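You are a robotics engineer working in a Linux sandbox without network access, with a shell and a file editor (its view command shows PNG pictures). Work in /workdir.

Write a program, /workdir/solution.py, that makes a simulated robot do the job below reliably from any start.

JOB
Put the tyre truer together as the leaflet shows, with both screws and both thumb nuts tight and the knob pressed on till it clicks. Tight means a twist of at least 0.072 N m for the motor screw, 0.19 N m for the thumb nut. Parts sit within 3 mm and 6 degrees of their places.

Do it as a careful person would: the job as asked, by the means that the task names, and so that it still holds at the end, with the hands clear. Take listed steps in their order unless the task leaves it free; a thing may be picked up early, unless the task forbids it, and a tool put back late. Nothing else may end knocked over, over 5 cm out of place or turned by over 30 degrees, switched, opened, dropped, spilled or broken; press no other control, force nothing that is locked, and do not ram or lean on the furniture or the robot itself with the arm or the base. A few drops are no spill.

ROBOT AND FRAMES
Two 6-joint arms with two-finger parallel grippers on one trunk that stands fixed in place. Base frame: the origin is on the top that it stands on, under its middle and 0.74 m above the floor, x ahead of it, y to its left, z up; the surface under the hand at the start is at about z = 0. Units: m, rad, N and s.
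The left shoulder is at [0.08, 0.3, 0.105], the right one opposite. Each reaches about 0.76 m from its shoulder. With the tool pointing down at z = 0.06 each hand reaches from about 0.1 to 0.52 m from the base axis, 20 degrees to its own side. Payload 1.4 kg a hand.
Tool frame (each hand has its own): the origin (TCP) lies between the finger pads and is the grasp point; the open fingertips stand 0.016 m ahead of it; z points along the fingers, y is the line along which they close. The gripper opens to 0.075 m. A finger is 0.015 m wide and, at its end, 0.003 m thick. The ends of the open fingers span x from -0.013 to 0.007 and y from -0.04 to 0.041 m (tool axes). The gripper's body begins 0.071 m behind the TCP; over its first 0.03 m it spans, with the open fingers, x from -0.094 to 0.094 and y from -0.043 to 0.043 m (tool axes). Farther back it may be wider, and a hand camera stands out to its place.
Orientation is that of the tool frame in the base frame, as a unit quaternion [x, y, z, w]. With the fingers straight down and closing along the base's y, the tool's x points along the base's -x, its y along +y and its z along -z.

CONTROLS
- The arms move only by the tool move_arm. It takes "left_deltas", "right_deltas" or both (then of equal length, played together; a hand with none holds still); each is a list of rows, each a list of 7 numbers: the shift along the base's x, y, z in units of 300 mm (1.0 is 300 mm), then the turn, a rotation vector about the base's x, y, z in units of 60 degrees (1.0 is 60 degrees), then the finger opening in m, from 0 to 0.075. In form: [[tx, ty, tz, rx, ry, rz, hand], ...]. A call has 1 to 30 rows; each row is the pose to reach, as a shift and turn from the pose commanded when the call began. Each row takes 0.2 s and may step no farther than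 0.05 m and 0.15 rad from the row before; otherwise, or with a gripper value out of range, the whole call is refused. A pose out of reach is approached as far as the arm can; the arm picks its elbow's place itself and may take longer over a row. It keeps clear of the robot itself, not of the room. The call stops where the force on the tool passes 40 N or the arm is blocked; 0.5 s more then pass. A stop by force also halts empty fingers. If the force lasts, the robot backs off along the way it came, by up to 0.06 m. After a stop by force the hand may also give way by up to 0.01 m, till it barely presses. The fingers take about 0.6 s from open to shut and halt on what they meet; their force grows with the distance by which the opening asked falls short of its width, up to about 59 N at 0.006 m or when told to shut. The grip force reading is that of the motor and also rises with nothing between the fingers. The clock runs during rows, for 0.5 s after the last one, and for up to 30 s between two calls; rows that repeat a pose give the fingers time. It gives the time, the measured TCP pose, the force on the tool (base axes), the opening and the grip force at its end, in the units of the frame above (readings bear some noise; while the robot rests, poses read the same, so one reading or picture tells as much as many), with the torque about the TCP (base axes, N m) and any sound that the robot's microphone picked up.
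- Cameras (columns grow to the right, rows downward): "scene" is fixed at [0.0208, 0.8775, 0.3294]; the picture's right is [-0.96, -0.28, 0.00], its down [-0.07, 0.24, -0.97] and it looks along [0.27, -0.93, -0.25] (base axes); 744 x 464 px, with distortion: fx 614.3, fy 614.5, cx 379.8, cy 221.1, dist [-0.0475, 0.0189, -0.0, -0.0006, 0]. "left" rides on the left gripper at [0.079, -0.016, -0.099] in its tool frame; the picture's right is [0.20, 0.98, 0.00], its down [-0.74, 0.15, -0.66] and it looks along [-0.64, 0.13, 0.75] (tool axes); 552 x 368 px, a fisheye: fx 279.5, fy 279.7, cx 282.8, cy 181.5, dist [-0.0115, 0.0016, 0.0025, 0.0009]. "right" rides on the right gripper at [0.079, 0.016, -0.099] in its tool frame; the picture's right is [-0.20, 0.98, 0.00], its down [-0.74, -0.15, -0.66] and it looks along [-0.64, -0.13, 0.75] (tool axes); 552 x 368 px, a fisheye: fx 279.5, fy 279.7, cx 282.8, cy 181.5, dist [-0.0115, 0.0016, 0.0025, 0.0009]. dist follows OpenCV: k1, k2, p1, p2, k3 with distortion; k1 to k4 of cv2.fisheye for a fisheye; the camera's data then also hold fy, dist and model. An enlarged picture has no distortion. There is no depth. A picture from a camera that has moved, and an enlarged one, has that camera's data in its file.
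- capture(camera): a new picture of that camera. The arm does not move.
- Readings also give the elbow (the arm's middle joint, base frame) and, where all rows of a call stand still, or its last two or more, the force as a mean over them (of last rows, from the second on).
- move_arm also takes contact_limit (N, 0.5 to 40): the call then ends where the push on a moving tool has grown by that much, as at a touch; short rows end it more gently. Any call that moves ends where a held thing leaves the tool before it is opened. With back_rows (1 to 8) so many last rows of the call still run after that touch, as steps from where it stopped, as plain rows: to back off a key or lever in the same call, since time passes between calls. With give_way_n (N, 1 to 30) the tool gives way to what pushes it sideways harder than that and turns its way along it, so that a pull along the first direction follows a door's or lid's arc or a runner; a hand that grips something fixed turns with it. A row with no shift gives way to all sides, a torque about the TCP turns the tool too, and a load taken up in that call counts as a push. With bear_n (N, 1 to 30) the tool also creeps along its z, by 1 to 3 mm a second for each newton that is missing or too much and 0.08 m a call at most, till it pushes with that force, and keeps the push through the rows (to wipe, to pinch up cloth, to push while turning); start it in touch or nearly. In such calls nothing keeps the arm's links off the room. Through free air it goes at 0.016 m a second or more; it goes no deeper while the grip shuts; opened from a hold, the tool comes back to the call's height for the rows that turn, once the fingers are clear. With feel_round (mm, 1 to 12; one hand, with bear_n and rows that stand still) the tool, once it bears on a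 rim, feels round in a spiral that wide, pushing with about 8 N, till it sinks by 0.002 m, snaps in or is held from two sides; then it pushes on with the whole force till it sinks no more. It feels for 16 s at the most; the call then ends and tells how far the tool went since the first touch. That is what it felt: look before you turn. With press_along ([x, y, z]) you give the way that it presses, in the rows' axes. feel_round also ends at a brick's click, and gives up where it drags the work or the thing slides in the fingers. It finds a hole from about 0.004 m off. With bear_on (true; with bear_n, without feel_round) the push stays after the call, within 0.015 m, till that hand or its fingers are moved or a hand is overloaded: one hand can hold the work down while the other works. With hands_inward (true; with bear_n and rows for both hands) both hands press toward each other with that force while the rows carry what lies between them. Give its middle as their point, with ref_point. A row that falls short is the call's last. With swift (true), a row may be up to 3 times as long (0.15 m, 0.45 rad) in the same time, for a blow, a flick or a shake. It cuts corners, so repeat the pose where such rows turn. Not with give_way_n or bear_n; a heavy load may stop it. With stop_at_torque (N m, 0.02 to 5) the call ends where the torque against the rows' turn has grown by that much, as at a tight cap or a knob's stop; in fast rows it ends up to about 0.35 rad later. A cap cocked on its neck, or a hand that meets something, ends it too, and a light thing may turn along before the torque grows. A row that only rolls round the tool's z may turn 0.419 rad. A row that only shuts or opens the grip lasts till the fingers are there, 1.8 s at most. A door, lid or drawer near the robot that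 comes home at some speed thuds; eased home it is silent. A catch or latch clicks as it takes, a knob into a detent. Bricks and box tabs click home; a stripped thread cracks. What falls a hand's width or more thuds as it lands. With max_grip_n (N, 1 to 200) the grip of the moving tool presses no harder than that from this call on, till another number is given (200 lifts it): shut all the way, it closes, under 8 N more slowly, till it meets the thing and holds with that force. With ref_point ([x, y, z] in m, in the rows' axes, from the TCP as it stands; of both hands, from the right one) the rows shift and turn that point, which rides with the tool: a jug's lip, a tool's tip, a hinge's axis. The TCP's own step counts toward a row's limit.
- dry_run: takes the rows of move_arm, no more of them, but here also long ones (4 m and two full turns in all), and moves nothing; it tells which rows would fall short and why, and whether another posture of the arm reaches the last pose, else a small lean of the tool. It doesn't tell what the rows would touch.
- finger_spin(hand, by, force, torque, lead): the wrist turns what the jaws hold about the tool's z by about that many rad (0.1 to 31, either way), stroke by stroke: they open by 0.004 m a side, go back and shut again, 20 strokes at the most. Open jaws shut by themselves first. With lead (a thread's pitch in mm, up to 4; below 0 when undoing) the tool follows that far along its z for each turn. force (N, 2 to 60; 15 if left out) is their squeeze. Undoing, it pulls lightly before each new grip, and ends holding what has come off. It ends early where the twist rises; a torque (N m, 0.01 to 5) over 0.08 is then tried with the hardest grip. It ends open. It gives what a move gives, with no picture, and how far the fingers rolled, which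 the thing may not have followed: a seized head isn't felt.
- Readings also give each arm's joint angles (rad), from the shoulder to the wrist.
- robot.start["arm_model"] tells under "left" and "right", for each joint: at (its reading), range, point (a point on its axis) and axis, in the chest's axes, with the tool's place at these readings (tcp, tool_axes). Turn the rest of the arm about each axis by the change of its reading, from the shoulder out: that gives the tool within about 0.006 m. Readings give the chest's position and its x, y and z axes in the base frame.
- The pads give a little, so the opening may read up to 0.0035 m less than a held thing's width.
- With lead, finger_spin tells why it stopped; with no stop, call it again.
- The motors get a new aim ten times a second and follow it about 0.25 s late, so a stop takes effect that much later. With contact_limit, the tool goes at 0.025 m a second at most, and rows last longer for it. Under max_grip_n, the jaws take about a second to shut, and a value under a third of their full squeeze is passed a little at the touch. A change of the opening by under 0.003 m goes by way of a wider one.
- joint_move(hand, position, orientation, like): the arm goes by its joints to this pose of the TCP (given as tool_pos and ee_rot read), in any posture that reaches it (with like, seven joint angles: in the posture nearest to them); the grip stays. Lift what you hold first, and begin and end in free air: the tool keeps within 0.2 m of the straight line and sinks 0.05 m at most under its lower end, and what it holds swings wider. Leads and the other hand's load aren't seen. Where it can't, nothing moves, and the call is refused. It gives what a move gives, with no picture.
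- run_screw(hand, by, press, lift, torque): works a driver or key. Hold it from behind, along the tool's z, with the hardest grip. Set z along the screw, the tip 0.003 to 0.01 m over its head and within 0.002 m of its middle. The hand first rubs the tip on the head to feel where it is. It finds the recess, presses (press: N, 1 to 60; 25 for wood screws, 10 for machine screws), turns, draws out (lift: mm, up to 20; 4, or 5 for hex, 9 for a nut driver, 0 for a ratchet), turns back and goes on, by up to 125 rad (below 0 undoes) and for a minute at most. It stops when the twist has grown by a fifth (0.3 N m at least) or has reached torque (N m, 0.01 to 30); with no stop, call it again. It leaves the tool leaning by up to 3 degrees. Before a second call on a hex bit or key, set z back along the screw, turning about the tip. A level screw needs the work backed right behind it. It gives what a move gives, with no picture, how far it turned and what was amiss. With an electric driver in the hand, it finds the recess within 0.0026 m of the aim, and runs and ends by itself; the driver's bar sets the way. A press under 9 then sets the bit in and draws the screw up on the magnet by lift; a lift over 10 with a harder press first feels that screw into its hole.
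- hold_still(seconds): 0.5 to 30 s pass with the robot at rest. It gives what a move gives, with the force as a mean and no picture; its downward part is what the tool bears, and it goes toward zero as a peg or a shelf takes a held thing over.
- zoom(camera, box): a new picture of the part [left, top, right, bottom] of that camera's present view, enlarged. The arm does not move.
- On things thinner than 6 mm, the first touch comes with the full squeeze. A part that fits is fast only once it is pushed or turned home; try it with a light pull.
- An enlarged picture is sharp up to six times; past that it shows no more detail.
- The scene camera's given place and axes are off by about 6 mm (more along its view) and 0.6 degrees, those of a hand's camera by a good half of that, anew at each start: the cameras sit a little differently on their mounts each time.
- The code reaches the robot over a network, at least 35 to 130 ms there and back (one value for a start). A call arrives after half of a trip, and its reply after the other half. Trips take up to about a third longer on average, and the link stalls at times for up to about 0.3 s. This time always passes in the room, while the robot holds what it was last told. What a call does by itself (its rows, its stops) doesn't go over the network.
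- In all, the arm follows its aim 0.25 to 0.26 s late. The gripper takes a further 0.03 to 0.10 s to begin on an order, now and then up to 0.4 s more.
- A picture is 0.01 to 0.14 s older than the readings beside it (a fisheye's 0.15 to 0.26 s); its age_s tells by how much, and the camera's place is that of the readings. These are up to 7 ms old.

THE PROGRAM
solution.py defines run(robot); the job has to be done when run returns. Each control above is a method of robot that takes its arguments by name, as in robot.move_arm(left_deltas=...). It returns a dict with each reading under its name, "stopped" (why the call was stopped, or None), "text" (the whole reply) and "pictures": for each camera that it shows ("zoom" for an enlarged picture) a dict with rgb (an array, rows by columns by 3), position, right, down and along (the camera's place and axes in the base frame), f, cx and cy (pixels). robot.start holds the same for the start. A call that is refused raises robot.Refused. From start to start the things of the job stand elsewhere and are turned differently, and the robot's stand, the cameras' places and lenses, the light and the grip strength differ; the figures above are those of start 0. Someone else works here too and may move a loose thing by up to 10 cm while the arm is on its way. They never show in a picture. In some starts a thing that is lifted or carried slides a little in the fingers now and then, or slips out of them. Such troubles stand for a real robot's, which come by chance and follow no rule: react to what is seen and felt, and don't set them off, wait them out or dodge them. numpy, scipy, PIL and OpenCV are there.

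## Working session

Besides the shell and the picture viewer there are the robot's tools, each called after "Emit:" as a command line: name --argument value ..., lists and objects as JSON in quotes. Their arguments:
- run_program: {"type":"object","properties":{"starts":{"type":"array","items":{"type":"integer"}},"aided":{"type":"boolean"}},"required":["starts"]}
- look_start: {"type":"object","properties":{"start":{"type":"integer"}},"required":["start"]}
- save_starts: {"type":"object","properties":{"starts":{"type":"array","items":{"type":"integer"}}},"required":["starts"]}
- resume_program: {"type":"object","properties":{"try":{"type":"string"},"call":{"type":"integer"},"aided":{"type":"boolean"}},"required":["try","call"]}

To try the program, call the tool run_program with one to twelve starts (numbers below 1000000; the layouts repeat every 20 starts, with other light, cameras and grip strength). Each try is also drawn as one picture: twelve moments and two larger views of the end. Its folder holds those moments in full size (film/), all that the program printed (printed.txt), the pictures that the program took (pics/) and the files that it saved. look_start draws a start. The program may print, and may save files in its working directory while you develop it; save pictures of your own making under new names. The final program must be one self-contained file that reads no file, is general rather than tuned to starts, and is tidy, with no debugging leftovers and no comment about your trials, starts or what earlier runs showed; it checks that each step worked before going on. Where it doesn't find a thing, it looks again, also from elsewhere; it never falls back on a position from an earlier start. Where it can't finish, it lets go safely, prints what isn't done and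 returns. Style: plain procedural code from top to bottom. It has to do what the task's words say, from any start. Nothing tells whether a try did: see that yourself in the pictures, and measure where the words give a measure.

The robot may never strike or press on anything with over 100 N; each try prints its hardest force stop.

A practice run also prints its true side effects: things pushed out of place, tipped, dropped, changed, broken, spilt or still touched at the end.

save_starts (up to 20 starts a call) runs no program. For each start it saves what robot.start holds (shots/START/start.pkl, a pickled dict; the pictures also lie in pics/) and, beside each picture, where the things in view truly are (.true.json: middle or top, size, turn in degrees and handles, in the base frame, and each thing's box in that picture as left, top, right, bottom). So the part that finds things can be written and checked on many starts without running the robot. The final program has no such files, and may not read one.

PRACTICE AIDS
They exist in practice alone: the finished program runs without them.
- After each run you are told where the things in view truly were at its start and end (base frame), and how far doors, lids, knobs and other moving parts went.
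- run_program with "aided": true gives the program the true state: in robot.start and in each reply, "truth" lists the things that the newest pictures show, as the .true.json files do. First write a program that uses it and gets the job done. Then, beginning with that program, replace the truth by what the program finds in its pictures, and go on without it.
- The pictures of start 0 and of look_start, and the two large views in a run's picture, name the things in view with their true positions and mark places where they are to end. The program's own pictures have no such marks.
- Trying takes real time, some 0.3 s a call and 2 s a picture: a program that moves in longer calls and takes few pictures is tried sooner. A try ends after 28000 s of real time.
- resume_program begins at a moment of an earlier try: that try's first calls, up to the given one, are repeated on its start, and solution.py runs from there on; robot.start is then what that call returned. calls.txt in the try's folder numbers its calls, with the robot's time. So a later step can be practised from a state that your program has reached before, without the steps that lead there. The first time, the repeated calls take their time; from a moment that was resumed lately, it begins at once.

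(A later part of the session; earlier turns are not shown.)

```bash
cd /workdir; cat mod/a_geom.py mod/b_see.py
```

```text
import cv2
import numpy as np
from scipy.spatial import ConvexHull
from scipy.spatial.transform import Rotation

# ---------------------------------------------------------------- poses and arm kinematics

SIDE = {'left': 1.0, 'right': -1.0}
JOINT_LOW = np.array([-2.5, -1.53, -1.15, -3.107, -1.53, -2.059])
JOINT_HIGH = np.array([2.5, 2.05, 1.479, -0.035, 1.53, 2.059])
FLIP = np.diag([-1.0, 1.0, -1.0])
UP = np.array([0.0, 0.0, 1.0])
MM = 0.001
MAT_Z = 0.006


def rx(a):
    c, s = np.cos(a), np.sin(a)
    return np.array([[1, 0, 0], [0, c, -s], [0, s, c]])


def ry(a):
    c, s = np.cos(a), np.sin(a)
    return np.array([[c, 0, s], [0, 1, 0], [-s, 0, c]])


def rz(a):
    c, s = np.cos(a), np.sin(a)
    return np.array([[c, -s, 0], [s, c, 0], [0, 0, 1]])


def turn(v):
    return cv2.Rodrigues(np.array(v, float))[0]


def rotvec(R):
    return Rotation.from_matrix(R).as_rotvec()


def pose(R=np.eye(3), p=(0, 0, 0)):
    T = np.eye(4)
    T[:3, :3], T[:3, 3] = R, p
    return T


def inv(T):
    return pose(T[:3, :3].T, -T[:3, :3].T @ T[:3, 3])


def apply(T, P):
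    return np.asarray(P) @ T[:3, :3].T + T[:3, 3]


def shifted(T, v):
    return pose(T[:3, :3], T[:3, 3] + v)


def nudge(T, d):
    """T shifted by d[:3] and turned by d[3:] about its own origin, in the outer axes."""
    return pose(turn(d[3:]) @ T[:3, :3], T[:3, 3] + d[:3])


def offset(A, B):
    """The nudge that takes B to A."""
    return np.r_[A[:3, 3] - B[:3, 3], rotvec(A[:3, :3] @ B[:3, :3].T)]


def swung(T, centre, v):
    """T turned by the rotation vector v about a point."""
    R = turn(v)
    return pose(R, centre - R @ centre) @ T


def heading(T):
    return np.arctan2(T[1, 0], T[0, 0])


def tilt(T):
    return np.arccos(np.clip(T[2, 2], -1, 1))


def norm(v):
    return np.linalg.norm(v, axis=-1)


def shoulder(hand):
    return np.array([0.06, 0.3 * SIDE[hand], 0.105])


def chain(hand, a):
    """Tool pose, joint points and joint axes at the joint angles a."""
    R0, p0 = rz(a[0]), shoulder(hand)
    R1, p1 = R0 @ ry(a[1]), p0 + R0[:, 0] * 0.02
    R2, p2 = R1 @ ry(a[2]), p1 + R1[:, 2] * 0.264
    R3, p3 = R2 @ ry(a[3]), p2 + R2 @ [0.245, 0, 0.06]
    R5, p4 = R3 @ rx(a[4]) @ rz(a[5]), p3 - R3[:, 2] * 0.074
    T = pose(R5 @ FLIP, p4 + R5 @ [-0.044, 0, -0.1665])
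    return T, np.array([p0, p1, p2, p3, p4, p4]), np.array([R0[:, 2], R0[:, 1], R0[:, 1], R0[:, 1], R3[:, 0], R5[:, 2]])


def fk(hand, a):
    return chain(hand, a)[0]


def ik(hand, T):
    """Joint angles for a tool pose, or None beyond the arm's length."""
    R5 = T[:3, :3] @ FLIP
    w = T[:3, 3] - R5 @ [-0.044, 0, -0.1665] - shoulder(hand)
    a0 = np.arctan2(w[1], w[0])
    M = rz(-a0) @ R5
    pitch = np.arctan2(M[0, 2], M[2, 2])
    r, z = np.hypot(w[0], w[1]) - 0.02 + 0.074 * np.sin(pitch), w[2] + 0.074 * np.cos(pitch)
    upper, fore = 0.264, np.hypot(0.245, 0.06)
    c = (r * r + z * z - upper ** 2 - fore ** 2) / (2 * upper * fore)
    if abs(c) > 1:
        return None
    a1 = np.arctan2(r, z) - np.arctan2(fore * np.sqrt(1 - c * c), upper + fore * c)
    a2 = np.arccos(c) - np.arctan2(0.245, 0.06)
    return np.array([a0, a1, a2, pitch - a1 - a2, -np.arcsin(np.clip(M[1, 2], -1, 1)), np.arctan2(M[1, 0], M[1, 1])])


def hand_pose(p, yaw=0.0, lean=0.0, toward=0.0):
    """Fingers down at p, then tipped by lean so that they point along the bearing toward."""
    return pose(rz(toward) @ ry(-lean) @ rz(yaw - toward) @ FLIP, p)


def outward(hand, T):
    """The level direction from the shoulder to a pose."""
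    d = (T[:3, 3] - shoulder(hand)) * [1, 1, 0]
    return d / norm(d)


def sideways(hand, T):
    x, y, _ = outward(hand, T)
    return np.array([-y, x, 0])


# ---------------------------------------------------------------- pictures and the mat's grid

GRID = 0.05

link, arms, mat, world = {}, {}, {}, {}


def project(pic, P):
    """Pixels of points given in the camera's axes."""
    return P[..., :2] / np.maximum(P[..., 2:], MM) * pic['f'] + [pic['cx'], pic['cy']]


def tool_of(pic):
    return pic['T'] @ inv(arms[pic['hand']]['mount'])


def sample(img, uv):
    m = uv.reshape(uv.shape[0], -1, 2).astype(np.float32)
    return cv2.remap(img, m[..., 0], m[..., 1], cv2.INTER_LINEAR).reshape(uv.shape[:-1] + img.shape[2:])


def inside(pic, uv, margin=3):
    return ((uv > margin) & (uv < np.array(pic['rgb'].shape[1::-1]) - 1 - margin)).all(-1)


def mat_mask(pic):
    f = cv2.GaussianBlur(pic['rgb'].astype(np.float32), (0, 0), 1.0) + 8
    green = np.minimum(np.log(f[..., 1] / f[..., 0]) - 0.12, np.log(f[..., 1] / f[..., 2]))
    return ((green > 0.03) & (f[..., 1] > 38)).astype(np.uint8)


def top_view(pic, img, T, corner, size, res, z=MAT_Z):
    """The picture as seen from above on the plane at z; rows run along x, columns along y."""
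    K = np.array([[pic['f'], 0, pic['cx']], [0, pic['f'], pic['cy']], [0, 0, 1]])
    H = K @ (inv(T) @ np.array([[0, res, corner[0]], [res, 0, corner[1]], [0, 0, z], [0, 0, 1]]))[:3]
    out = cv2.warpPerspective(img, H, (size[1], size[0]), flags=cv2.INTER_LINEAR | cv2.WARP_INVERSE_MAP)
    out[H[2, 0] * np.arange(size[1]) + H[2, 1] * np.arange(size[0])[:, None] + H[2, 2] < 0.01] = 0
    return out


def grid_points(pic, T):
    """Points on the mat's heavy lines: rays in camera axes, the axis across each line, strength."""
    n, corner = 520, T[:2, 3] - 0.26
    light = top_view(pic, np.log(pic['rgb'][..., :2].astype(np.float32).mean(2) + 10), T, corner, (n, n), MM)
    clear = cv2.erode(top_view(pic, mat_mask(pic), T, corner, (n, n), MM), np.ones((9, 9), np.uint8), borderValue=0) > 0
    rays, axes, power = [], [], []
    for axis, (img, ok) in enumerate([(light, clear), (light.T.copy(), clear.T)]):
        s = cv2.GaussianBlur(img, (9, 7), sigmaX=3, sigmaY=0.7)
        ridge = np.minimum(s - np.roll(s, 3, 0), s - np.roll(s, -3, 0))
        before, after = np.roll(s, 1, 0), np.roll(s, -1, 0)
        peak = ok & (s > before) & (s >= after) & (ridge > 0.012) & (np.arange(n) % 3 == 0)
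        i, j = np.nonzero(peak & (ridge >= cv2.dilate(ridge * ok, np.ones((27, 1), np.uint8))))
        fine = i + 0.5 * (before - after)[i, j] / (before + after - 2 * s)[i, j]
        xy = np.c_[fine, j] if axis == 0 else np.c_[j, fine]
        rays.append(apply(inv(T), np.c_[xy * MM + corner, np.full(len(i), MAT_Z)]))
        axes.append(np.full(len(i), axis))
        power.append(np.minimum(ridge[i, j], 0.08))
    return np.vstack(rays), np.concatenate(axes), np.concatenate(power)


def fit_grid(pic, T, origin):
    """Camera pose near T that puts the heavy lines on the grid through origin, and its information matrix."""
    prior, total = np.diag(np.repeat([0.012 ** -2, 0.06 ** -2], 3)), np.zeros(6)
    coarse = [(8, 0.12), (8, 0.14), (6, 0.17), (5, 0.2), (4, 0.3), (3, 0.3), (2, 0.3), (1, 0.3)]
    fine = [(2, 0.3), (1, 0.3), (0.7, 0.3), (0.5, 0.3), (0.5, 0.3)]
    for stages in (coarse, fine):
        rays, axis, power = grid_points(pic, T)
        if len(rays) < 60:
            return None
        k = np.arange(len(axis))
        for tolerance, radius in stages:
            v = rays @ T[:3, :3].T
            v *= ((MAT_Z - T[2, 3]) / v[:, 2])[:, None]
            flat = norm(v[:, :2])
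            w = power / 0.05 * np.exp(-(flat / max(radius, np.percentile(flat, 30))) ** 4)
            across = (v + T[:3, 3])[k, axis] - origin[axis]
            if not total.any():
                wave = w * np.exp(2j * np.pi * across / GRID)
                phase = np.array([np.angle(wave[axis == a].sum()) for a in (0, 1)]) / (2 * np.pi) * GRID
                T, across = shifted(T, np.r_[-phase, 0]), across - phase[axis]
            error = (across + GRID / 2) % GRID - GRID / 2
            n = np.eye(3)[axis]
            n[:, 2] = -v[k, axis] / v[:, 2]
            J = np.c_[n, np.cross(v, n)]
            sigma = 0.006 * norm(v) * norm(n) * (1 + tolerance / 2)
            w = w / (1 + (error / (tolerance * MM)) ** 2) ** 2 / sigma ** 2
            H = J.T @ (J * w[:, None])
            step = -np.linalg.solve(H + prior, J.T @ (w * error) + prior @ total)
            T, total = nudge(T, step), total + step
    good = np.abs(error) < MM
    if min((good & (axis == a)).sum() for a in (0, 1)) < 40 or power[good].sum() < 0.6 * power.sum():
        return None
    return T, H


# ---------------------------------------------------------------- solids and their outlines (sizes in mm)

def box(x0, x1, y0, y1, z0, z1, look=''):
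    return dict(kind='box', lo=np.array([x0, y0, z0]) * MM, hi=np.array([x1, y1, z1]) * MM, look=look)


def rod(axis, at, a0, a1, r0, r1=None, look=''):
    """A cylinder or cone along one of the axes."""
    return dict(kind='rod', axis=axis, c=np.insert(np.array(at, float), axis, 0) * MM, a=(a0 * MM, a1 * MM),
                r=(r0 * MM, (r0 if r1 is None else r1) * MM), look=look)


def hole(at, z, r):
    return dict(kind='hole', c=np.array([*at, z]) * MM, r=r * MM, look='')


def line(a, b):
    return dict(kind='line', a=np.array(a) * MM, b=np.array(b) * MM, look='')


def hull(points):
    """A convex solid whose outline is not used."""
    points = np.array(points) * MM
    return dict(kind='hull', points=points, planes=np.unique(ConvexHull(points).equations.round(6), axis=0), look='')


def moved(model, T):
    """Boxes, rods and holes at an upright pose that is turned by whole quarters."""
    out = []
    for solid in map(dict, model):
        if solid['kind'] == 'box':
            solid['lo'], solid['hi'] = np.sort(apply(T, [solid['lo'], solid['hi']]), 0)
        else:
            solid['c'] = apply(T, solid['c'])
        if solid['kind'] == 'rod':
            way = T[:3, solid['axis']]
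            k = solid['axis'] = int(np.abs(way).argmax())
            solid['a'], solid['r'] = zip(*sorted(zip(np.array(solid['a']) * way[k] + solid['c'][k], solid['r'])))
            solid['c'][k] = 0
        out.append(solid)
    return out


def corners(solid):
    """Points that span a solid."""
    if solid['kind'] == 'box':
        return np.where(np.indices((2, 2, 2)).reshape(3, -1).T, solid['hi'], solid['lo'])
    if solid['kind'] == 'rod':
        E, k, t = np.eye(3), solid['axis'], np.arange(16)[:, None] * np.pi / 8
        ring = np.cos(t) * E[(k + 1) % 3] + np.sin(t) * E[(k + 2) % 3]
        return np.vstack([solid['c'] + a * E[k] + r * ring for a, r in zip(solid['a'], solid['r'])])
    return solid.get('points', np.zeros((0, 3)))


def span(model):
    return np.vstack([corners(solid) for solid in model])


def distance(solid, P):
    """How far points lie outside a solid."""
    if solid['kind'] == 'box':
        d = np.maximum(solid['lo'] - P, P - solid['hi'])
    elif solid['kind'] == 'rod':
        k = solid['axis']
        d = np.c_[norm(np.delete(P - solid['c'], k, 1)) - max(solid['r']),
                  np.maximum(solid['a'][0] - P[:, k], P[:, k] - solid['a'][1])]
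    elif solid['kind'] == 'hull':
        return (P @ solid['planes'][:, :3].T + solid['planes'][:, 3]).max(1)
    else:
        return np.full(len(P), np.inf)
    return norm(np.maximum(d, 0)) + np.minimum(d.max(1), 0)


def paint(img, pic, model, O, value, grow=0.0):
    """Fill in where the picture shows a model."""
    for solid in model:
        P = apply(inv(pic['T']) @ O, corners(solid))
        P = P[P[:, 2] > 0.005]
        if len(P) > 2:
            rim = cv2.convexHull(np.clip(project(pic, P), -9999, 9999).round().astype(np.int32))
            cv2.fillConvexPoly(img, rim, value)
            cv2.polylines(img, [rim], True, value, int(np.clip(2 * grow * pic['f'] / P[:, 2].mean(), 1, 99)))


def spaced(length, gap, least=1):
    n = max(least, int(length / gap + 0.4137))
    return (np.arange(n)[:, None] + 0.5) / n


def outline(solid, eye, gap):
    """Points and tangents of those edges of a solid that face the eye."""
    E, points, tangents = np.eye(3), [np.zeros((0, 3))], [np.zeros((0, 3))]

    def segment(a, b):
        u = spaced(norm(b - a), gap)
        points.append(a + u * (b - a))
        tangents.append(np.tile((b - a) / norm(b - a), (len(u), 1)))

    def circle(centre, axis, r, facing):
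        t = 2 * np.pi * spaced(2 * np.pi * r, gap, 16)
        n = np.cos(t) * E[(axis + 1) % 3] + np.sin(t) * E[(axis + 2) % 3]
        n = n[facing(centre + r * n, n)]
        points.append(centre + r * n)
        tangents.append(np.cross(E[axis], n))

    if solid['kind'] == 'line':
        segment(solid['a'], solid['b'])
    elif solid['kind'] == 'hole' and eye[2] > solid['c'][2]:
        circle(solid['c'], 2, solid['r'], lambda p, n: np.ones(len(p), bool))
    elif solid['kind'] == 'box':
        ends, front = np.array([solid['lo'], solid['hi']]), np.array([eye < solid['lo'], eye > solid['hi']])
        for k in range(3):
            i, j = (k + 1) % 3, (k + 2) % 3
            for si, sj in ((0, 0), (0, 1), (1, 0), (1, 1)):
                if front[si, i] or front[sj, j]:
                    corner = ends[si, i] * E[i] + ends[sj, j] * E[j]
                    segment(corner + ends[0, k] * E[k], corner + ends[1, k] * E[k])
    elif solid['kind'] == 'rod':
        k, (a0, a1), (r0, r1) = solid['axis'], solid['a'], solid['r']
        slope, foot, head = (r0 - r1) / (a1 - a0), solid['c'] + a0 * E[k], solid['c'] + a1 * E[k]
        for centre, r, cap in ((foot, r0, eye[k] < a0), (head, r1, eye[k] > a1)):
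            circle(centre, k, r, lambda p, n: cap | (((eye - p) * (n + slope * E[k])).sum(1) > 0))
        v, i, j = eye - foot, (k + 1) % 3, (k + 2) % 3
        c = (r0 - slope * v[k]) / max(np.hypot(v[i], v[j]), 1e-6)
        for t in np.arctan2(v[j], v[i]) + np.arccos(c) * np.array([-1, 1]) if abs(c) < 0.95 else ():
            n = np.cos(t) * E[i] + np.sin(t) * E[j]
            segment(foot + r0 * n, head + r1 * n)
    return np.vstack(points), np.vstack(tangents)


def entry(solid, eye, D, grow=0.0):
    """Where the rays eye + t D first enter a solid; inf for those that miss it."""
    with np.errstate(divide='ignore', invalid='ignore'):
        if solid['kind'] == 'box':
            a, b = (solid['lo'] - grow - eye) / D, (solid['hi'] + grow - eye) / D
            t0, t1 = np.minimum(a, b).max(1), np.maximum(a, b).min(1)
        elif solid['kind'] == 'rod':
            k = solid['axis']
            o, d = np.delete(eye - solid['c'], k), np.delete(D, k, 1)
            A, B = (d * d).sum(1), d @ o
            root = np.sqrt(B * B - A * (o @ o - (min(solid['r']) + grow) ** 2))
            a, b = (solid['a'][0] - grow - eye[k]) / D[:, k], (solid['a'][1] + grow - eye[k]) / D[:, k]
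            t0, t1 = np.maximum((-B - root) / A, np.minimum(a, b)), np.minimum((-B + root) / A, np.maximum(a, b))
        elif solid['kind'] == 'hull':
            rate = D @ solid['planes'][:, :3].T
            t = (grow - solid['planes'] @ np.r_[eye, 1]) / rate
            t0, t1 = np.where(rate < 0, t, -np.inf).max(1), np.where(rate > 0, t, np.inf).min(1)
        else:
            return np.full(len(D), np.inf)
        return np.where((t0 < t1) & (t0 > 0), t0, np.inf)


def hidden(model, O, eye, P, grow):
    """Which of the points P the model at the pose O hides from the eye."""
    eye, P = apply(inv(O), eye), apply(inv(O), P)
    out = np.zeros(len(P), bool)
    for solid in model:
        out |= entry(solid, eye, P - eye, grow) < 1
    return out


def seen_edges(pic, model, O, others, gap):
    """Points and tangents, in the model's axes, of the edges that the picture shows."""
    eye = pic['T'][:3, 3]
    parts = [outline(s, apply(inv(O), eye), gap) for s in model if s['look'] != 'vague']
    P, tangent = np.vstack([q[0] for q in parts]), np.vstack([q[1] for q in parts])
    ok = inside(pic, project(pic, apply(inv(pic['T']) @ O, P)), 6)
    P, tangent = P[ok], tangent[ok]
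    ok = ~hidden(model, O, eye, apply(O, P), -0.2 * MM)
    for other, at in [*others, (pic['fingers'], tool_of(pic))]:
        ok &= ~hidden(other, at, eye, apply(O, P), 0.4 * MM)
    return P[ok], tangent[ok]


def image_normals(pic, P, tangent):
    uv = project(pic, P)
    t = project(pic, P + 1e-4 * tangent) - uv
    return uv, np.stack([-t[..., 1], t[..., 0]], -1) / (norm(t)[..., None] + 1e-12)


def tone(pic):
    if 'tone' not in pic:
        pic['tone'] = cv2.GaussianBlur(np.sqrt(pic['rgb'].astype(np.float32) / 255), (0, 0), 0.7)
    return pic['tone']


def find_edges(pic, uv, normal, reach):
    """Offset along its normal, in pixels, and strength of the likeliest edge near each point."""
    s = np.arange(-reach - 1.5, reach + 1.75, 0.5)
    along = np.c_[-normal[:, 1], normal[:, 0]]
    spots = (uv[:, None, None] + s[:, None, None] * normal[:, None, None]
             + np.array([-2.0, 0, 2.0])[:, None] * along[:, None, None])
    profile = sample(tone(pic), spots).mean(2)
    step, s = norm(profile[:, 4:] - profile[:, :-4]), s[2:-2]
    peak = np.zeros_like(step, bool)
    peak[:, 1:-1] = (step[:, 1:-1] > step[:, :-2]) & (step[:, 1:-1] >= step[:, 2:])
    score = np.where(peak, np.sqrt(step) * np.exp(-0.5 * (s / (0.7 * reach)) ** 2), 0)
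    j, k = np.clip(score.argmax(1), 1, len(s) - 2), np.arange(len(uv))
    a, b, c = step[k, j - 1], step[k, j], step[k, j + 1]
    return s[j] + 0.25 * np.clip((a - c) / np.minimum(a + c - 2 * b, -1e-6), -2, 2), np.where(score.max(1) > 0, b, 0)


def fit_edges(pics, model, O, spread, reaches=(2, 1.4, 1, 0.7, 0.5, 0.4), others=(), gap=MM, anchor=None):
    """Pose of a model near O from its edges, and the share of them that the pictures bear out.

    spread: how far (m, rad; outer axes) the pose may be from the anchor. reaches: search widths in mm.
    """
    anchor = O if anchor is None else anchor
    prior, share = np.diag(np.maximum(spread, 1e-7) ** -2.0), 0.0
    for stage, reach in enumerate(reaches):
        if stage % 3 == 0:
            edges = [seen_edges(pic, model, O, others, gap) for pic in pics]
        H, g, found = prior.copy(), -prior @ offset(O, anchor), []
        for pic, (P, tangent) in zip(pics, edges):
            if len(P) < 4:
                continue
            M = inv(pic['T']) @ O
            Q = apply(M, P)
            uv, normal = image_normals(pic, Q, tangent @ M[:3, :3].T)
            scale = pic['f'] / np.median(Q[:, 2])
            width = max(reach * MM * scale, 2.0)
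            error, strength = find_edges(pic, uv, normal, width)
            push = np.c_[normal, -(normal * Q[:, :2]).sum(1) / Q[:, 2]] * (pic['f'] / Q[:, 2:]) @ pic['T'][:3, :3].T
            J = np.c_[push, np.cross(P @ O[:3, :3].T, push)]
            w = np.clip((strength - 0.02) / 0.1, 0, 1) / (1 + (error / (0.35 * width)) ** 2) ** 2
            w /= 1 + (0.25 * MM * scale) ** 2
            H, g = H + J.T @ (J * w[:, None]), g + J.T @ (w * error)
            found.append((strength > 0.03) & (np.abs(error) < max(0.25 * MM * scale, 1.0)))
        if not found:
            return O, 0.0
        O, share = nudge(O, np.linalg.solve(H, g)), np.concatenate(found).sum() / max(sum(map(len, found)), 25)
    return O, share


def search_edges(pics, model, poses, others=(), gap=MM, blur=0.4):
    """Of many poses close together, the one whose outline lies best on the pictures' edges."""
    stack, score = np.array(poses), np.zeros(len(poses))
    middle = poses[np.argmin(norm(stack[:, :3, 3] - stack[:, :3, 3].mean(0)))]
    for pic in pics:
        P, tangent = seen_edges(pic, model, middle, others, gap)
        if len(P) < 4:
            continue
        M = inv(pic['T']) @ middle
        normal = image_normals(pic, apply(M, P), tangent @ M[:3, :3].T)[1]
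        width = max(blur * MM * pic['f'] / np.median(apply(M, P)[:, 2]), 1.0)
        img = cv2.GaussianBlur(tone(pic), (0, 0), 0.6 * width)
        M = inv(pic['T']) @ stack
        uv = project(pic, P @ M[:, :3, :3].transpose(0, 2, 1) + M[:, None, :3, 3])
        contrast = norm(sample(img, uv + width * normal) - sample(img, uv - width * normal))
        score += (np.sqrt(np.minimum(contrast, 0.3)) * inside(pic, uv, width + 1)).sum(1)
    return poses[int(score.argmax())]
```

```bash
cd /workdir; cat mod/c_arm.py mod/d_parts.py
```

```text
# ---------------------------------------------------------------- the arms and where they truly are

OPEN = 0.075
FISHEYE_SIZE = (552, 368)
# Errors of one arm: joint offsets, joint sag per N m, shift and turn of its foot, shift and turn of its tool.
ARM_SPREAD = np.r_[[0.03] * 6, 0.004, 0.008, 0.02, 0.02, [0.003] * 3, [0.004] * 3, [0.002] * 3, [0.008] * 3]
MAT_SPREAD = np.array([0.025, 0.025, 0.03])
FIX_NOISE = np.diag(np.repeat([0.6 * MM, 0.002], 3) ** 2)
TIP_LINES = [((5.25, -0.05, 15.5), (-5.67, -0.2, 14.85)), ((-5.67, -0.2, 14.85), (-27.1, 0.35, -9)),
             ((6, 2.92, 14), (6, 7.09, -9)), ((5.25, 1.35, 16.5), (5.25, 2.55, 16.4))]
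FINGER = [(16.5, -6, 5.5, 2.6), (-9, -27, 8, 7.1), (-50, -80, 9, 24)]


class Trouble(Exception):
    """A step that cannot be done as things stand."""


def connect(robot):
    link.update(robot=robot, reply=robot.start, heard='')
    world.update(board=None, bed=None, fitted=[], loose=[], placed=None, released=None, failed=[], choice=None)
    mat.update(origin=None, errors=np.zeros(2 * len(ARM_SPREAD) + 3), fixes=[],
               doubt=np.diag(np.r_[ARM_SPREAD, ARM_SPREAD, MAT_SPREAD] ** 2))
    for hand in SIDE:
        pic = robot.start['pictures'][hand]
        u, _, v = np.linalg.svd(np.array([pic['right'], pic['down'], pic['along']]).T)
        arms[hand] = dict(aim=read_pose(hand), jaws=OPEN, lens=(pic['f'], pic['cx'], pic['cy']), trim=np.zeros(6),
                          mount=inv(read_pose(hand)) @ pose(u @ v, pic['position']), fixed_at=np.zeros(6),
                          lead=np.zeros(6), side=1, load=None, parked=False)


def reading(hand, name):
    return np.array(link['reply'][hand + '_' + name])


def read_pose(hand):
    return pose(Rotation.from_quat(reading(hand, 'ee_rot')).as_matrix(), reading(hand, 'tool_pos'))


def gravity_load(hand, a):
    """Torques that the arm's weight puts on the four joints that sag."""
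    T, at, axis = chain(hand, a)
    masses = [(1.5, (at[1] + at[2]) / 2), (1.0, (at[2] + at[3]) / 2), (0.4, at[3]), (1.0, 0.6 * at[4] + 0.4 * T[:3, 3])]
    return np.array([sum(9.8 * m * (axis[j, 1] * (p - at[j])[0] - axis[j, 0] * (p - at[j])[1]) for m, p in masses[j - 1:])
                     for j in (1, 2, 3, 4)])


def arm_errors(hand):
    """One arm's share of the estimated errors: its joints', the pose of its foot and that of its tool."""
    e, m = mat['errors'][(hand == 'right') * len(ARM_SPREAD):], mat['errors'][-3:]
    foot = pose(rz(m[2]), [m[0], m[1], 0]) @ shifted(swung(np.eye(4), shoulder(hand), e[13:16]), e[10:13])
    return e[:6], e[6:10], foot, nudge(np.eye(4), e[16:22])


def true_pose(hand, a):
    """Where the tool is at the read angles a, and how that pose depends on the errors."""
    (bias, sag, foot, tool), load = arm_errors(hand), gravity_load(hand, a)
    T, at, axis = chain(hand, a + bias + np.r_[0, sag * load, 0])
    T, at, axis = foot @ T @ tool, apply(foot, at), axis @ foot[:3, :3].T
    joints = np.vstack([np.cross(axis, T[:3, 3] - at).T, axis.T])
    whole = np.eye(6)
    whole[:3, 3:] = np.cross(np.eye(3), T[:3, 3] - shoulder(hand)).T
    J, first = np.zeros((6, len(mat['errors']))), (hand == 'right') * len(ARM_SPREAD)
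    J[:, first:first + len(ARM_SPREAD)] = np.c_[joints, joints[:, 1:5] * load, whole, np.kron(np.eye(2), T[:3, :3])]
    J[:, -3:] = np.c_[np.eye(6)[:, :2], np.r_[np.cross(UP, T[:3, 3]), UP]]
    return T, J


def angles_for(hand, T):
    """Read joint angles at which the tool truly has the pose T, or None."""
    bias, sag, foot, tool = arm_errors(hand)
    a = ik(hand, inv(foot) @ T @ inv(tool))
    return None if a is None else a - bias - np.r_[0, sag * gravity_load(hand, a - bias), 0]


def spare(hand, T):
    """How far the joint nearest to its limit is from it at the pose T, as it reads and as it truly stands."""
    read = angles_for(hand, T)
    if read is None:
        return -1.0
    bent = fk(hand, read + arm_errors(hand)[0])
    true = ik(hand, shifted(bent, 0.7 * (fk(hand, read) - bent)[:3, 3]))
    return -1.0 if true is None else min(np.minimum(a - JOINT_LOW, JOINT_HIGH - a).min() for a in (read, true))


def read_angles(hand):
    a = ik(hand, read_pose(hand))
    if a is None:
        q, s = reading(hand, 'joint angles'), SIDE[hand]
        a = np.array([-s * q[0], q[1], q[3] - np.pi / 2, q[4] - np.pi / 2, s * (q[5] - np.pi / 2), s * q[6]])
    return a


def tool_pose(hand):
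    """Best estimate of the tool's true pose; near the last fix, that fix decides."""
    a, arm = read_angles(hand), arms[hand]
    near = np.exp(-(norm(a - arm['fixed_at']) / 0.4) ** 2)
    return nudge(true_pose(hand, a)[0], near * arm['trim'])


CELLS = [GRID * np.array([i, j, 0, 0, 0, 0]) for i in (0, -1, 1) for j in (0, -1, 1)]


def solve_errors():
    """Fit the arms' errors to all fixes."""
    A = np.diag(np.r_[ARM_SPREAD, ARM_SPREAD, MAT_SPREAD] ** -2)
    g = -A @ mat['errors']
    for taken in mat['fixes']:
        expected, J = true_pose(taken['hand'], taken['angles'])
        r = offset(taken['camera'] @ inv(arms[taken['hand']]['mount']), expected)
        A, g = A + J.T @ taken['weight'] @ J, g + r @ taken['weight'] @ J
    mat['doubt'] = np.linalg.inv(A)
    mat['errors'] = mat['errors'] + mat['doubt'] @ g


def learn(hand, T, H):
    """Take in a measured tool pose, whose place is known only to whole cells of the grid."""
    a, noise = read_angles(hand), np.linalg.inv(H) + FIX_NOISE
    expected, J = true_pose(hand, a)
    r = offset(T, expected) + np.array(CELLS)
    misfit = (r @ np.linalg.inv(J @ mat['doubt'] @ J.T + noise) * r).sum(1)
    if misfit.min() > 300:
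        return False
    T = nudge(T, CELLS[misfit.argmin()])
    if all(taken['hand'] != hand or norm(taken['angles'] - a) > 0.2 for taken in mat['fixes']):
        mat['fixes'].append(dict(hand=hand, angles=a, camera=T @ arms[hand]['mount'], weight=np.linalg.inv(noise)))
        solve_errors()
        solve_errors()
    residue = offset(T, true_pose(hand, a)[0])
    arms[hand].update(trim=np.linalg.solve(H + np.linalg.inv(4 * FIX_NOISE), H @ residue), fixed_at=a)
    return True


def finger_solids(gap):
    return [hull([(x, s * (y + gap / MM / 2), z) for z, x0, x1, thick in FINGER[i:i + 2] for x in (x0, x1) for y in (0, thick)])
            for s in (-1, 1) for i in (0, 1)]


def place_picture(pic, hand):
    mount = arms[hand]['mount']
    pic.update(hand=hand, T=tool_pose(hand) @ mount, fingers=finger_solids(max(reading(hand, 'finger_gap'), 0) + MM))
    return pic


def zoom(hand, centre, half):
    """An enlarged picture; centre and half width are slopes from the camera's axis."""
    f, cx, cy = arms[hand]['lens']
    rim = np.array(centre) + half * np.array([[-1, 0], [1, 0], [0, -1], [0, 1]])
    r = np.maximum(norm(rim), 1e-6)[:, None]
    px = rim / r * np.arctan(r) * f + [cx, cy]
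    size = FISHEYE_SIZE
    low, high = np.clip(px.min(0), 0, np.array(size) - 40), np.clip(px.max(0), 40, size)
    reply = link['robot'].zoom(camera=hand, box=[float(v) for v in (*low, *high)])
    return place_picture(dict(reply['pictures']['zoom']), hand)


def look_at(hand, p, radius):
    c = apply(inv(tool_pose(hand) @ arms[hand]['mount']), p)
    return zoom(hand, c[:2] / c[2], max(radius / c[2], 0.165))


def fix(hand):
    """A wide picture, with the camera's pose measured on the mat's grid where enough of that shows."""
    pic = zoom(hand, (0, -0.05), 0.8)
    found = fit_grid(pic, pic['T'], np.zeros(2) if mat['origin'] is None else mat['origin'])
    pic['fixed'] = False
    if found:
        T, H = found
        if mat['origin'] is None:
            mat['origin'] = pic['T'][:2, 3] - T[:2, 3]
            T = shifted(T, np.r_[mat['origin'], 0])
        tool, lever = T @ inv(arms[hand]['mount']), np.eye(6)
        lever[:3, 3:] = np.cross(np.eye(3), T[:3, 3] - tool[:3, 3]).T
        pic['fixed'] = learn(hand, tool, lever.T @ H @ lever + np.eye(6))
    return place_picture(pic, hand)


def fingertip_offset(hand):
    """How far the open fingertips are, in the hand's own picture, from where its mount puts them."""
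    mount = arms[hand]['mount']
    tip = apply(inv(mount), [0, 0, 0.008])
    pic = dict(zoom(hand, tip[:2] / tip[2], 0.42), T=mount, fingers=[])
    model = [line(*[(x, s * (y + OPEN / MM / 2), z) for x, y, z in ends]) for s in (-1, 1) for ends in TIP_LINES]
    steps = np.arange(-10.5, 10.6, 0.75) * MM
    tries = [pose(p=mount[:3, :3] @ [x, y, z]) for x in steps for y in steps for z in steps[::2]]
    O = search_edges([pic], model, tries)
    O, share = fit_edges([pic], model, O, [0.005] * 3 + [0] * 3, (0.8, 0.6, 0.4, 0.3), gap=0.5 * MM)
    return O[:3, 3], share


def play(hand, aims, jaws=None, **options):
    """Run through commanded poses, one a row; False if that was cut short."""
    arm = arms[hand]
    arm.update(jaws=arm['jaws'] if jaws is None else float(np.clip(jaws, 0, OPEN)), parked=False)
    for first in range(0, len(aims), 30):
        part = aims[first:first + 30]
        rows = [[*map(float, offset(T, arm['aim']) / np.repeat([0.3, np.pi / 3], 3)), arm['jaws']] for T in part]
        reply = link['robot'].move_arm(**{hand + '_deltas': rows}, **options)
        link.update(reply=reply, heard=link['heard'] + str(reply.get('heard') or ''))
        arm['aim'] = part[-1]
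        if reply.get('heard'): say('HEARD', reply['heard'])  # dev
        if reply['stopped'] or any('out of reach' in key for key in reply):
            say('CUT', reply['stopped'], {k: v for k, v in reply.items() if 'reach' in k}, 'aim', ik(hand, part[-1]), 'read', read_angles(hand))  # dev
            arm['aim'] = read_pose(hand)
            return False
    return True


def between(A, B, step=0.045, angle=0.14):
    """Poses after A, up to B, along a straight line."""
    d = offset(B, A)
    n = int(max(norm(d[:3]) / step, norm(d[3:]) / angle)) + 1
    return [nudge(A, d * i / n) for i in range(1, n + 1)]


def within_reach(hand, T):
    """A commanded pose, tipped outward if the wrist or the elbow could not take it as it is."""
    for lean in np.arange(0, 0.3, 0.01):
        tipped = swung(T, T[:3, 3], -lean * sideways(hand, T))
        a = ik(hand, tipped)
        if a is not None and a[2] > JOINT_LOW[2] - 0.05 and a[3] < JOINT_HIGH[3]:
            return tipped
    return T


def glide(hand, stops, jaws=None, step=0.045, **options):
    """Run in straight lines through commanded poses."""
    stops = [arms[hand]['aim'], *[within_reach(hand, T) for T in stops]]
    return play(hand, [T for A, B in zip(stops, stops[1:]) for T in between(A, B, step)], jaws, **options)


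def command(hand, T):
    """The command that stands for a true pose, with the lead that the arm has been found to need here."""
    a = angles_for(hand, T)
    if a is None:
        raise Trouble('a pose is out of reach')
    return nudge(fk(hand, a), arms[hand]['lead'])


def set_jaws(hand, jaws, rows=3, **options):
    play(hand, [arms[hand]['aim']] * rows, jaws, **options)


# ---------------------------------------------------------------- the kit (mm; each part stands on z = 0)

def mirrored(make):
    return [solid for s in (-1, 1) for solid in make(s)]


def dowel(at):
    return [rod(2, at, 16, 25, 2.5, look='metal'), rod(2, at, 25, 27, 2.5, 1.3, 'metal')]


def post(s):
    y = sorted((21 * s, 31 * s))
    return [box(-18.8, 6, *y, 16, 39.7, 'red'), box(-18.8, -13.3, *y, 39.7, 46, 'red'), box(-8.5, 6, *y, 39.7, 46, 'red'),
            rod(2, (-1, 26 * s), 46, 73.2, 2.5, look='metal'), rod(2, (-1, 26 * s), 73.2, 74, 2.5, 2.15, 'metal')]


def wheel(s):
    return [rod(0, (0, 15.8), *sorted((31.5 * s, 36 * s)), 4.3, look='metal'),
            rod(0, (0, 15.8), *sorted((36 * s, 47 * s)), 11.3, look='dark')]


MODEL = {
    'bed': [box(-66, 66, -82, 82, 0, 16, 'metal'), box(20, 59, 36, 78, 16, 35.5, 'dark'),
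            rod(2, (39, 57), 35.5, 44, 3, look='metal'), rod(2, (39, 57), 44, 46, 3, 1.8, 'metal'),
            hole((52, -18), 16, 2.3), hole((52, -58), 16, 2.3), *mirrored(post),
            *dowel((20, -62)), *dowel((52, -38)), *dowel((-36, 38)), *dowel((-36, -38))],
    'knob': [rod(2, (0, 0), 0, 16, 11, look='metal')],
    'motor': [box(-32, 32, -41.3, 8, 0, 4.5, 'red'), *[hole(at, 4.5, 2.7) for at in ((-20, 0), (0, 0), (20, 0), (24, -32))],
              box(-28, 6, -37.5, -20.5, 4.5, 17.6, 'red'), rod(0, (-29, 26), -41.3, -34.8, 17.6, look='metal'),
              rod(0, (-29, 26), -30, -22, 14.1, look='metal'), rod(0, (-29, 26), -22, -2, 14.2, look='yellow'),
              rod(0, (-29, 26), -2, 6, 14.1, look='metal'), rod(0, (-29, 26), 6, 12, 13.4, look='dark')],
    'screw': [rod(2, (0, 0), 0, 1, 1.5, 2.5, 'vague'), rod(2, (0, 0), 1, 10.8, 2.55, look='metal'),
              rod(2, (0, 0), 10.8, 13.8, 4.5, look='metal'), rod(2, (0, 0), 13.8, 15, 4.5, 3.63, 'metal'), hole((0, 0), 15, 2.88)],
    'spindle': [rod(0, (0, 15.8), -3.2, 3.2, 15.8, look='metal'), rod(0, (0, 15.8), -31.5, 31.5, 2, look='metal'),
                *mirrored(wheel)],
    'clamp': [box(-35, 35, -12.5, 12.5, 12.1, 18.7, 'red'), box(-32, -20, -12, 12, 0, 12.1, 'red'),
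              box(20, 32, -12, 12, 0, 12.1, 'red'), hole((-26, 5.5), 18.7, 2.8), hole((26, 5.5), 18.7, 2.8)],
    'nut': [rod(2, (0, 0), 0, 4, 6, look='vague'), rod(2, (0, 0), 4, 14.2, 12.3, look='brass'), hole((0, 0), 14.2, 2.5)],
    'block': [box(-54, 54, -9.4, 9.4, 0, 37.5, 'dark'), box(-54, -30, -0.4, 13.7, 12, 38.3, 'orange'),
              box(30, 54, -0.4, 13.7, 12, 38.3, 'orange')],
}
# A point on the axis of each round part, and that axis.
ROUND = {'knob': ((0, 0, 0), UP), 'screw': ((0, 0, 0), UP), 'nut': ((0, 0, 0), UP), 'spindle': ((0, 0, 15.8 * MM), (1, 0, 0))}
# How a part lies when it has fallen over.
FALLEN = {'screw': ry(1.37), 'nut': ry(0.56)}
BOARD = np.array([0.165, 0.43])
# On and round the board: the screwdriver in its stand, three holders, the leaflet and the walls.
FIXTURES = [box(-2.5, 42.5, 267.5, 312.5, 0, 33), rod(2, (19, 294), 33, 97, 20), box(-82, -58, 121, 189, 0, 5),
            box(67, 83, -221, -213, 0, 24), box(67, 83, -177, -169, 0, 24),
            hull([(x, y, z) for y in (-250, 250) for x, z in ((170, -6), (363, 260), (400, -6))]),
            box(-400, 500, -700, -590, -6, 900), box(370, 500, -700, 700, -6, 900)]
# The robot's own feet and mast, in the base frame.
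FEET = [rod(2, (30, 0), 0, 70, 52), rod(2, (30, 0), 70, 500, 25), *mirrored(lambda s: [
    box(20, 100, 300 * s - 102, 300 * s + 102, 0, 8), rod(2, (60, 300 * s), 0, 60, 45), rod(2, (60, 300 * s), 60, 170, 68)])]


def rests(kind):
    return [np.eye(3), FALLEN[kind]] if kind in FALLEN else [np.eye(3)]


def on_bed(x, y, z, degrees=-90):
    return pose(rz(np.radians(degrees)), np.array([x, y, z]) * MM)


# The leaflet's steps: each part with its seat on the bed.
STEPS = [('knob', on_bed(39, 57, 36.2)), ('motor', on_bed(52, -38, 16)), ('screw', on_bed(52, -18, 10)),
         ('screw', on_bed(52, -58, 10)), ('spindle', on_bed(-10.9, 0, 25.9)), ('clamp', on_bed(-6.5, 0, 47.8)),
         ('nut', on_bed(-1, 26, 67)), ('nut', on_bed(-1, -26, 67)), ('block', on_bed(-37.7, 0, 16))]
```

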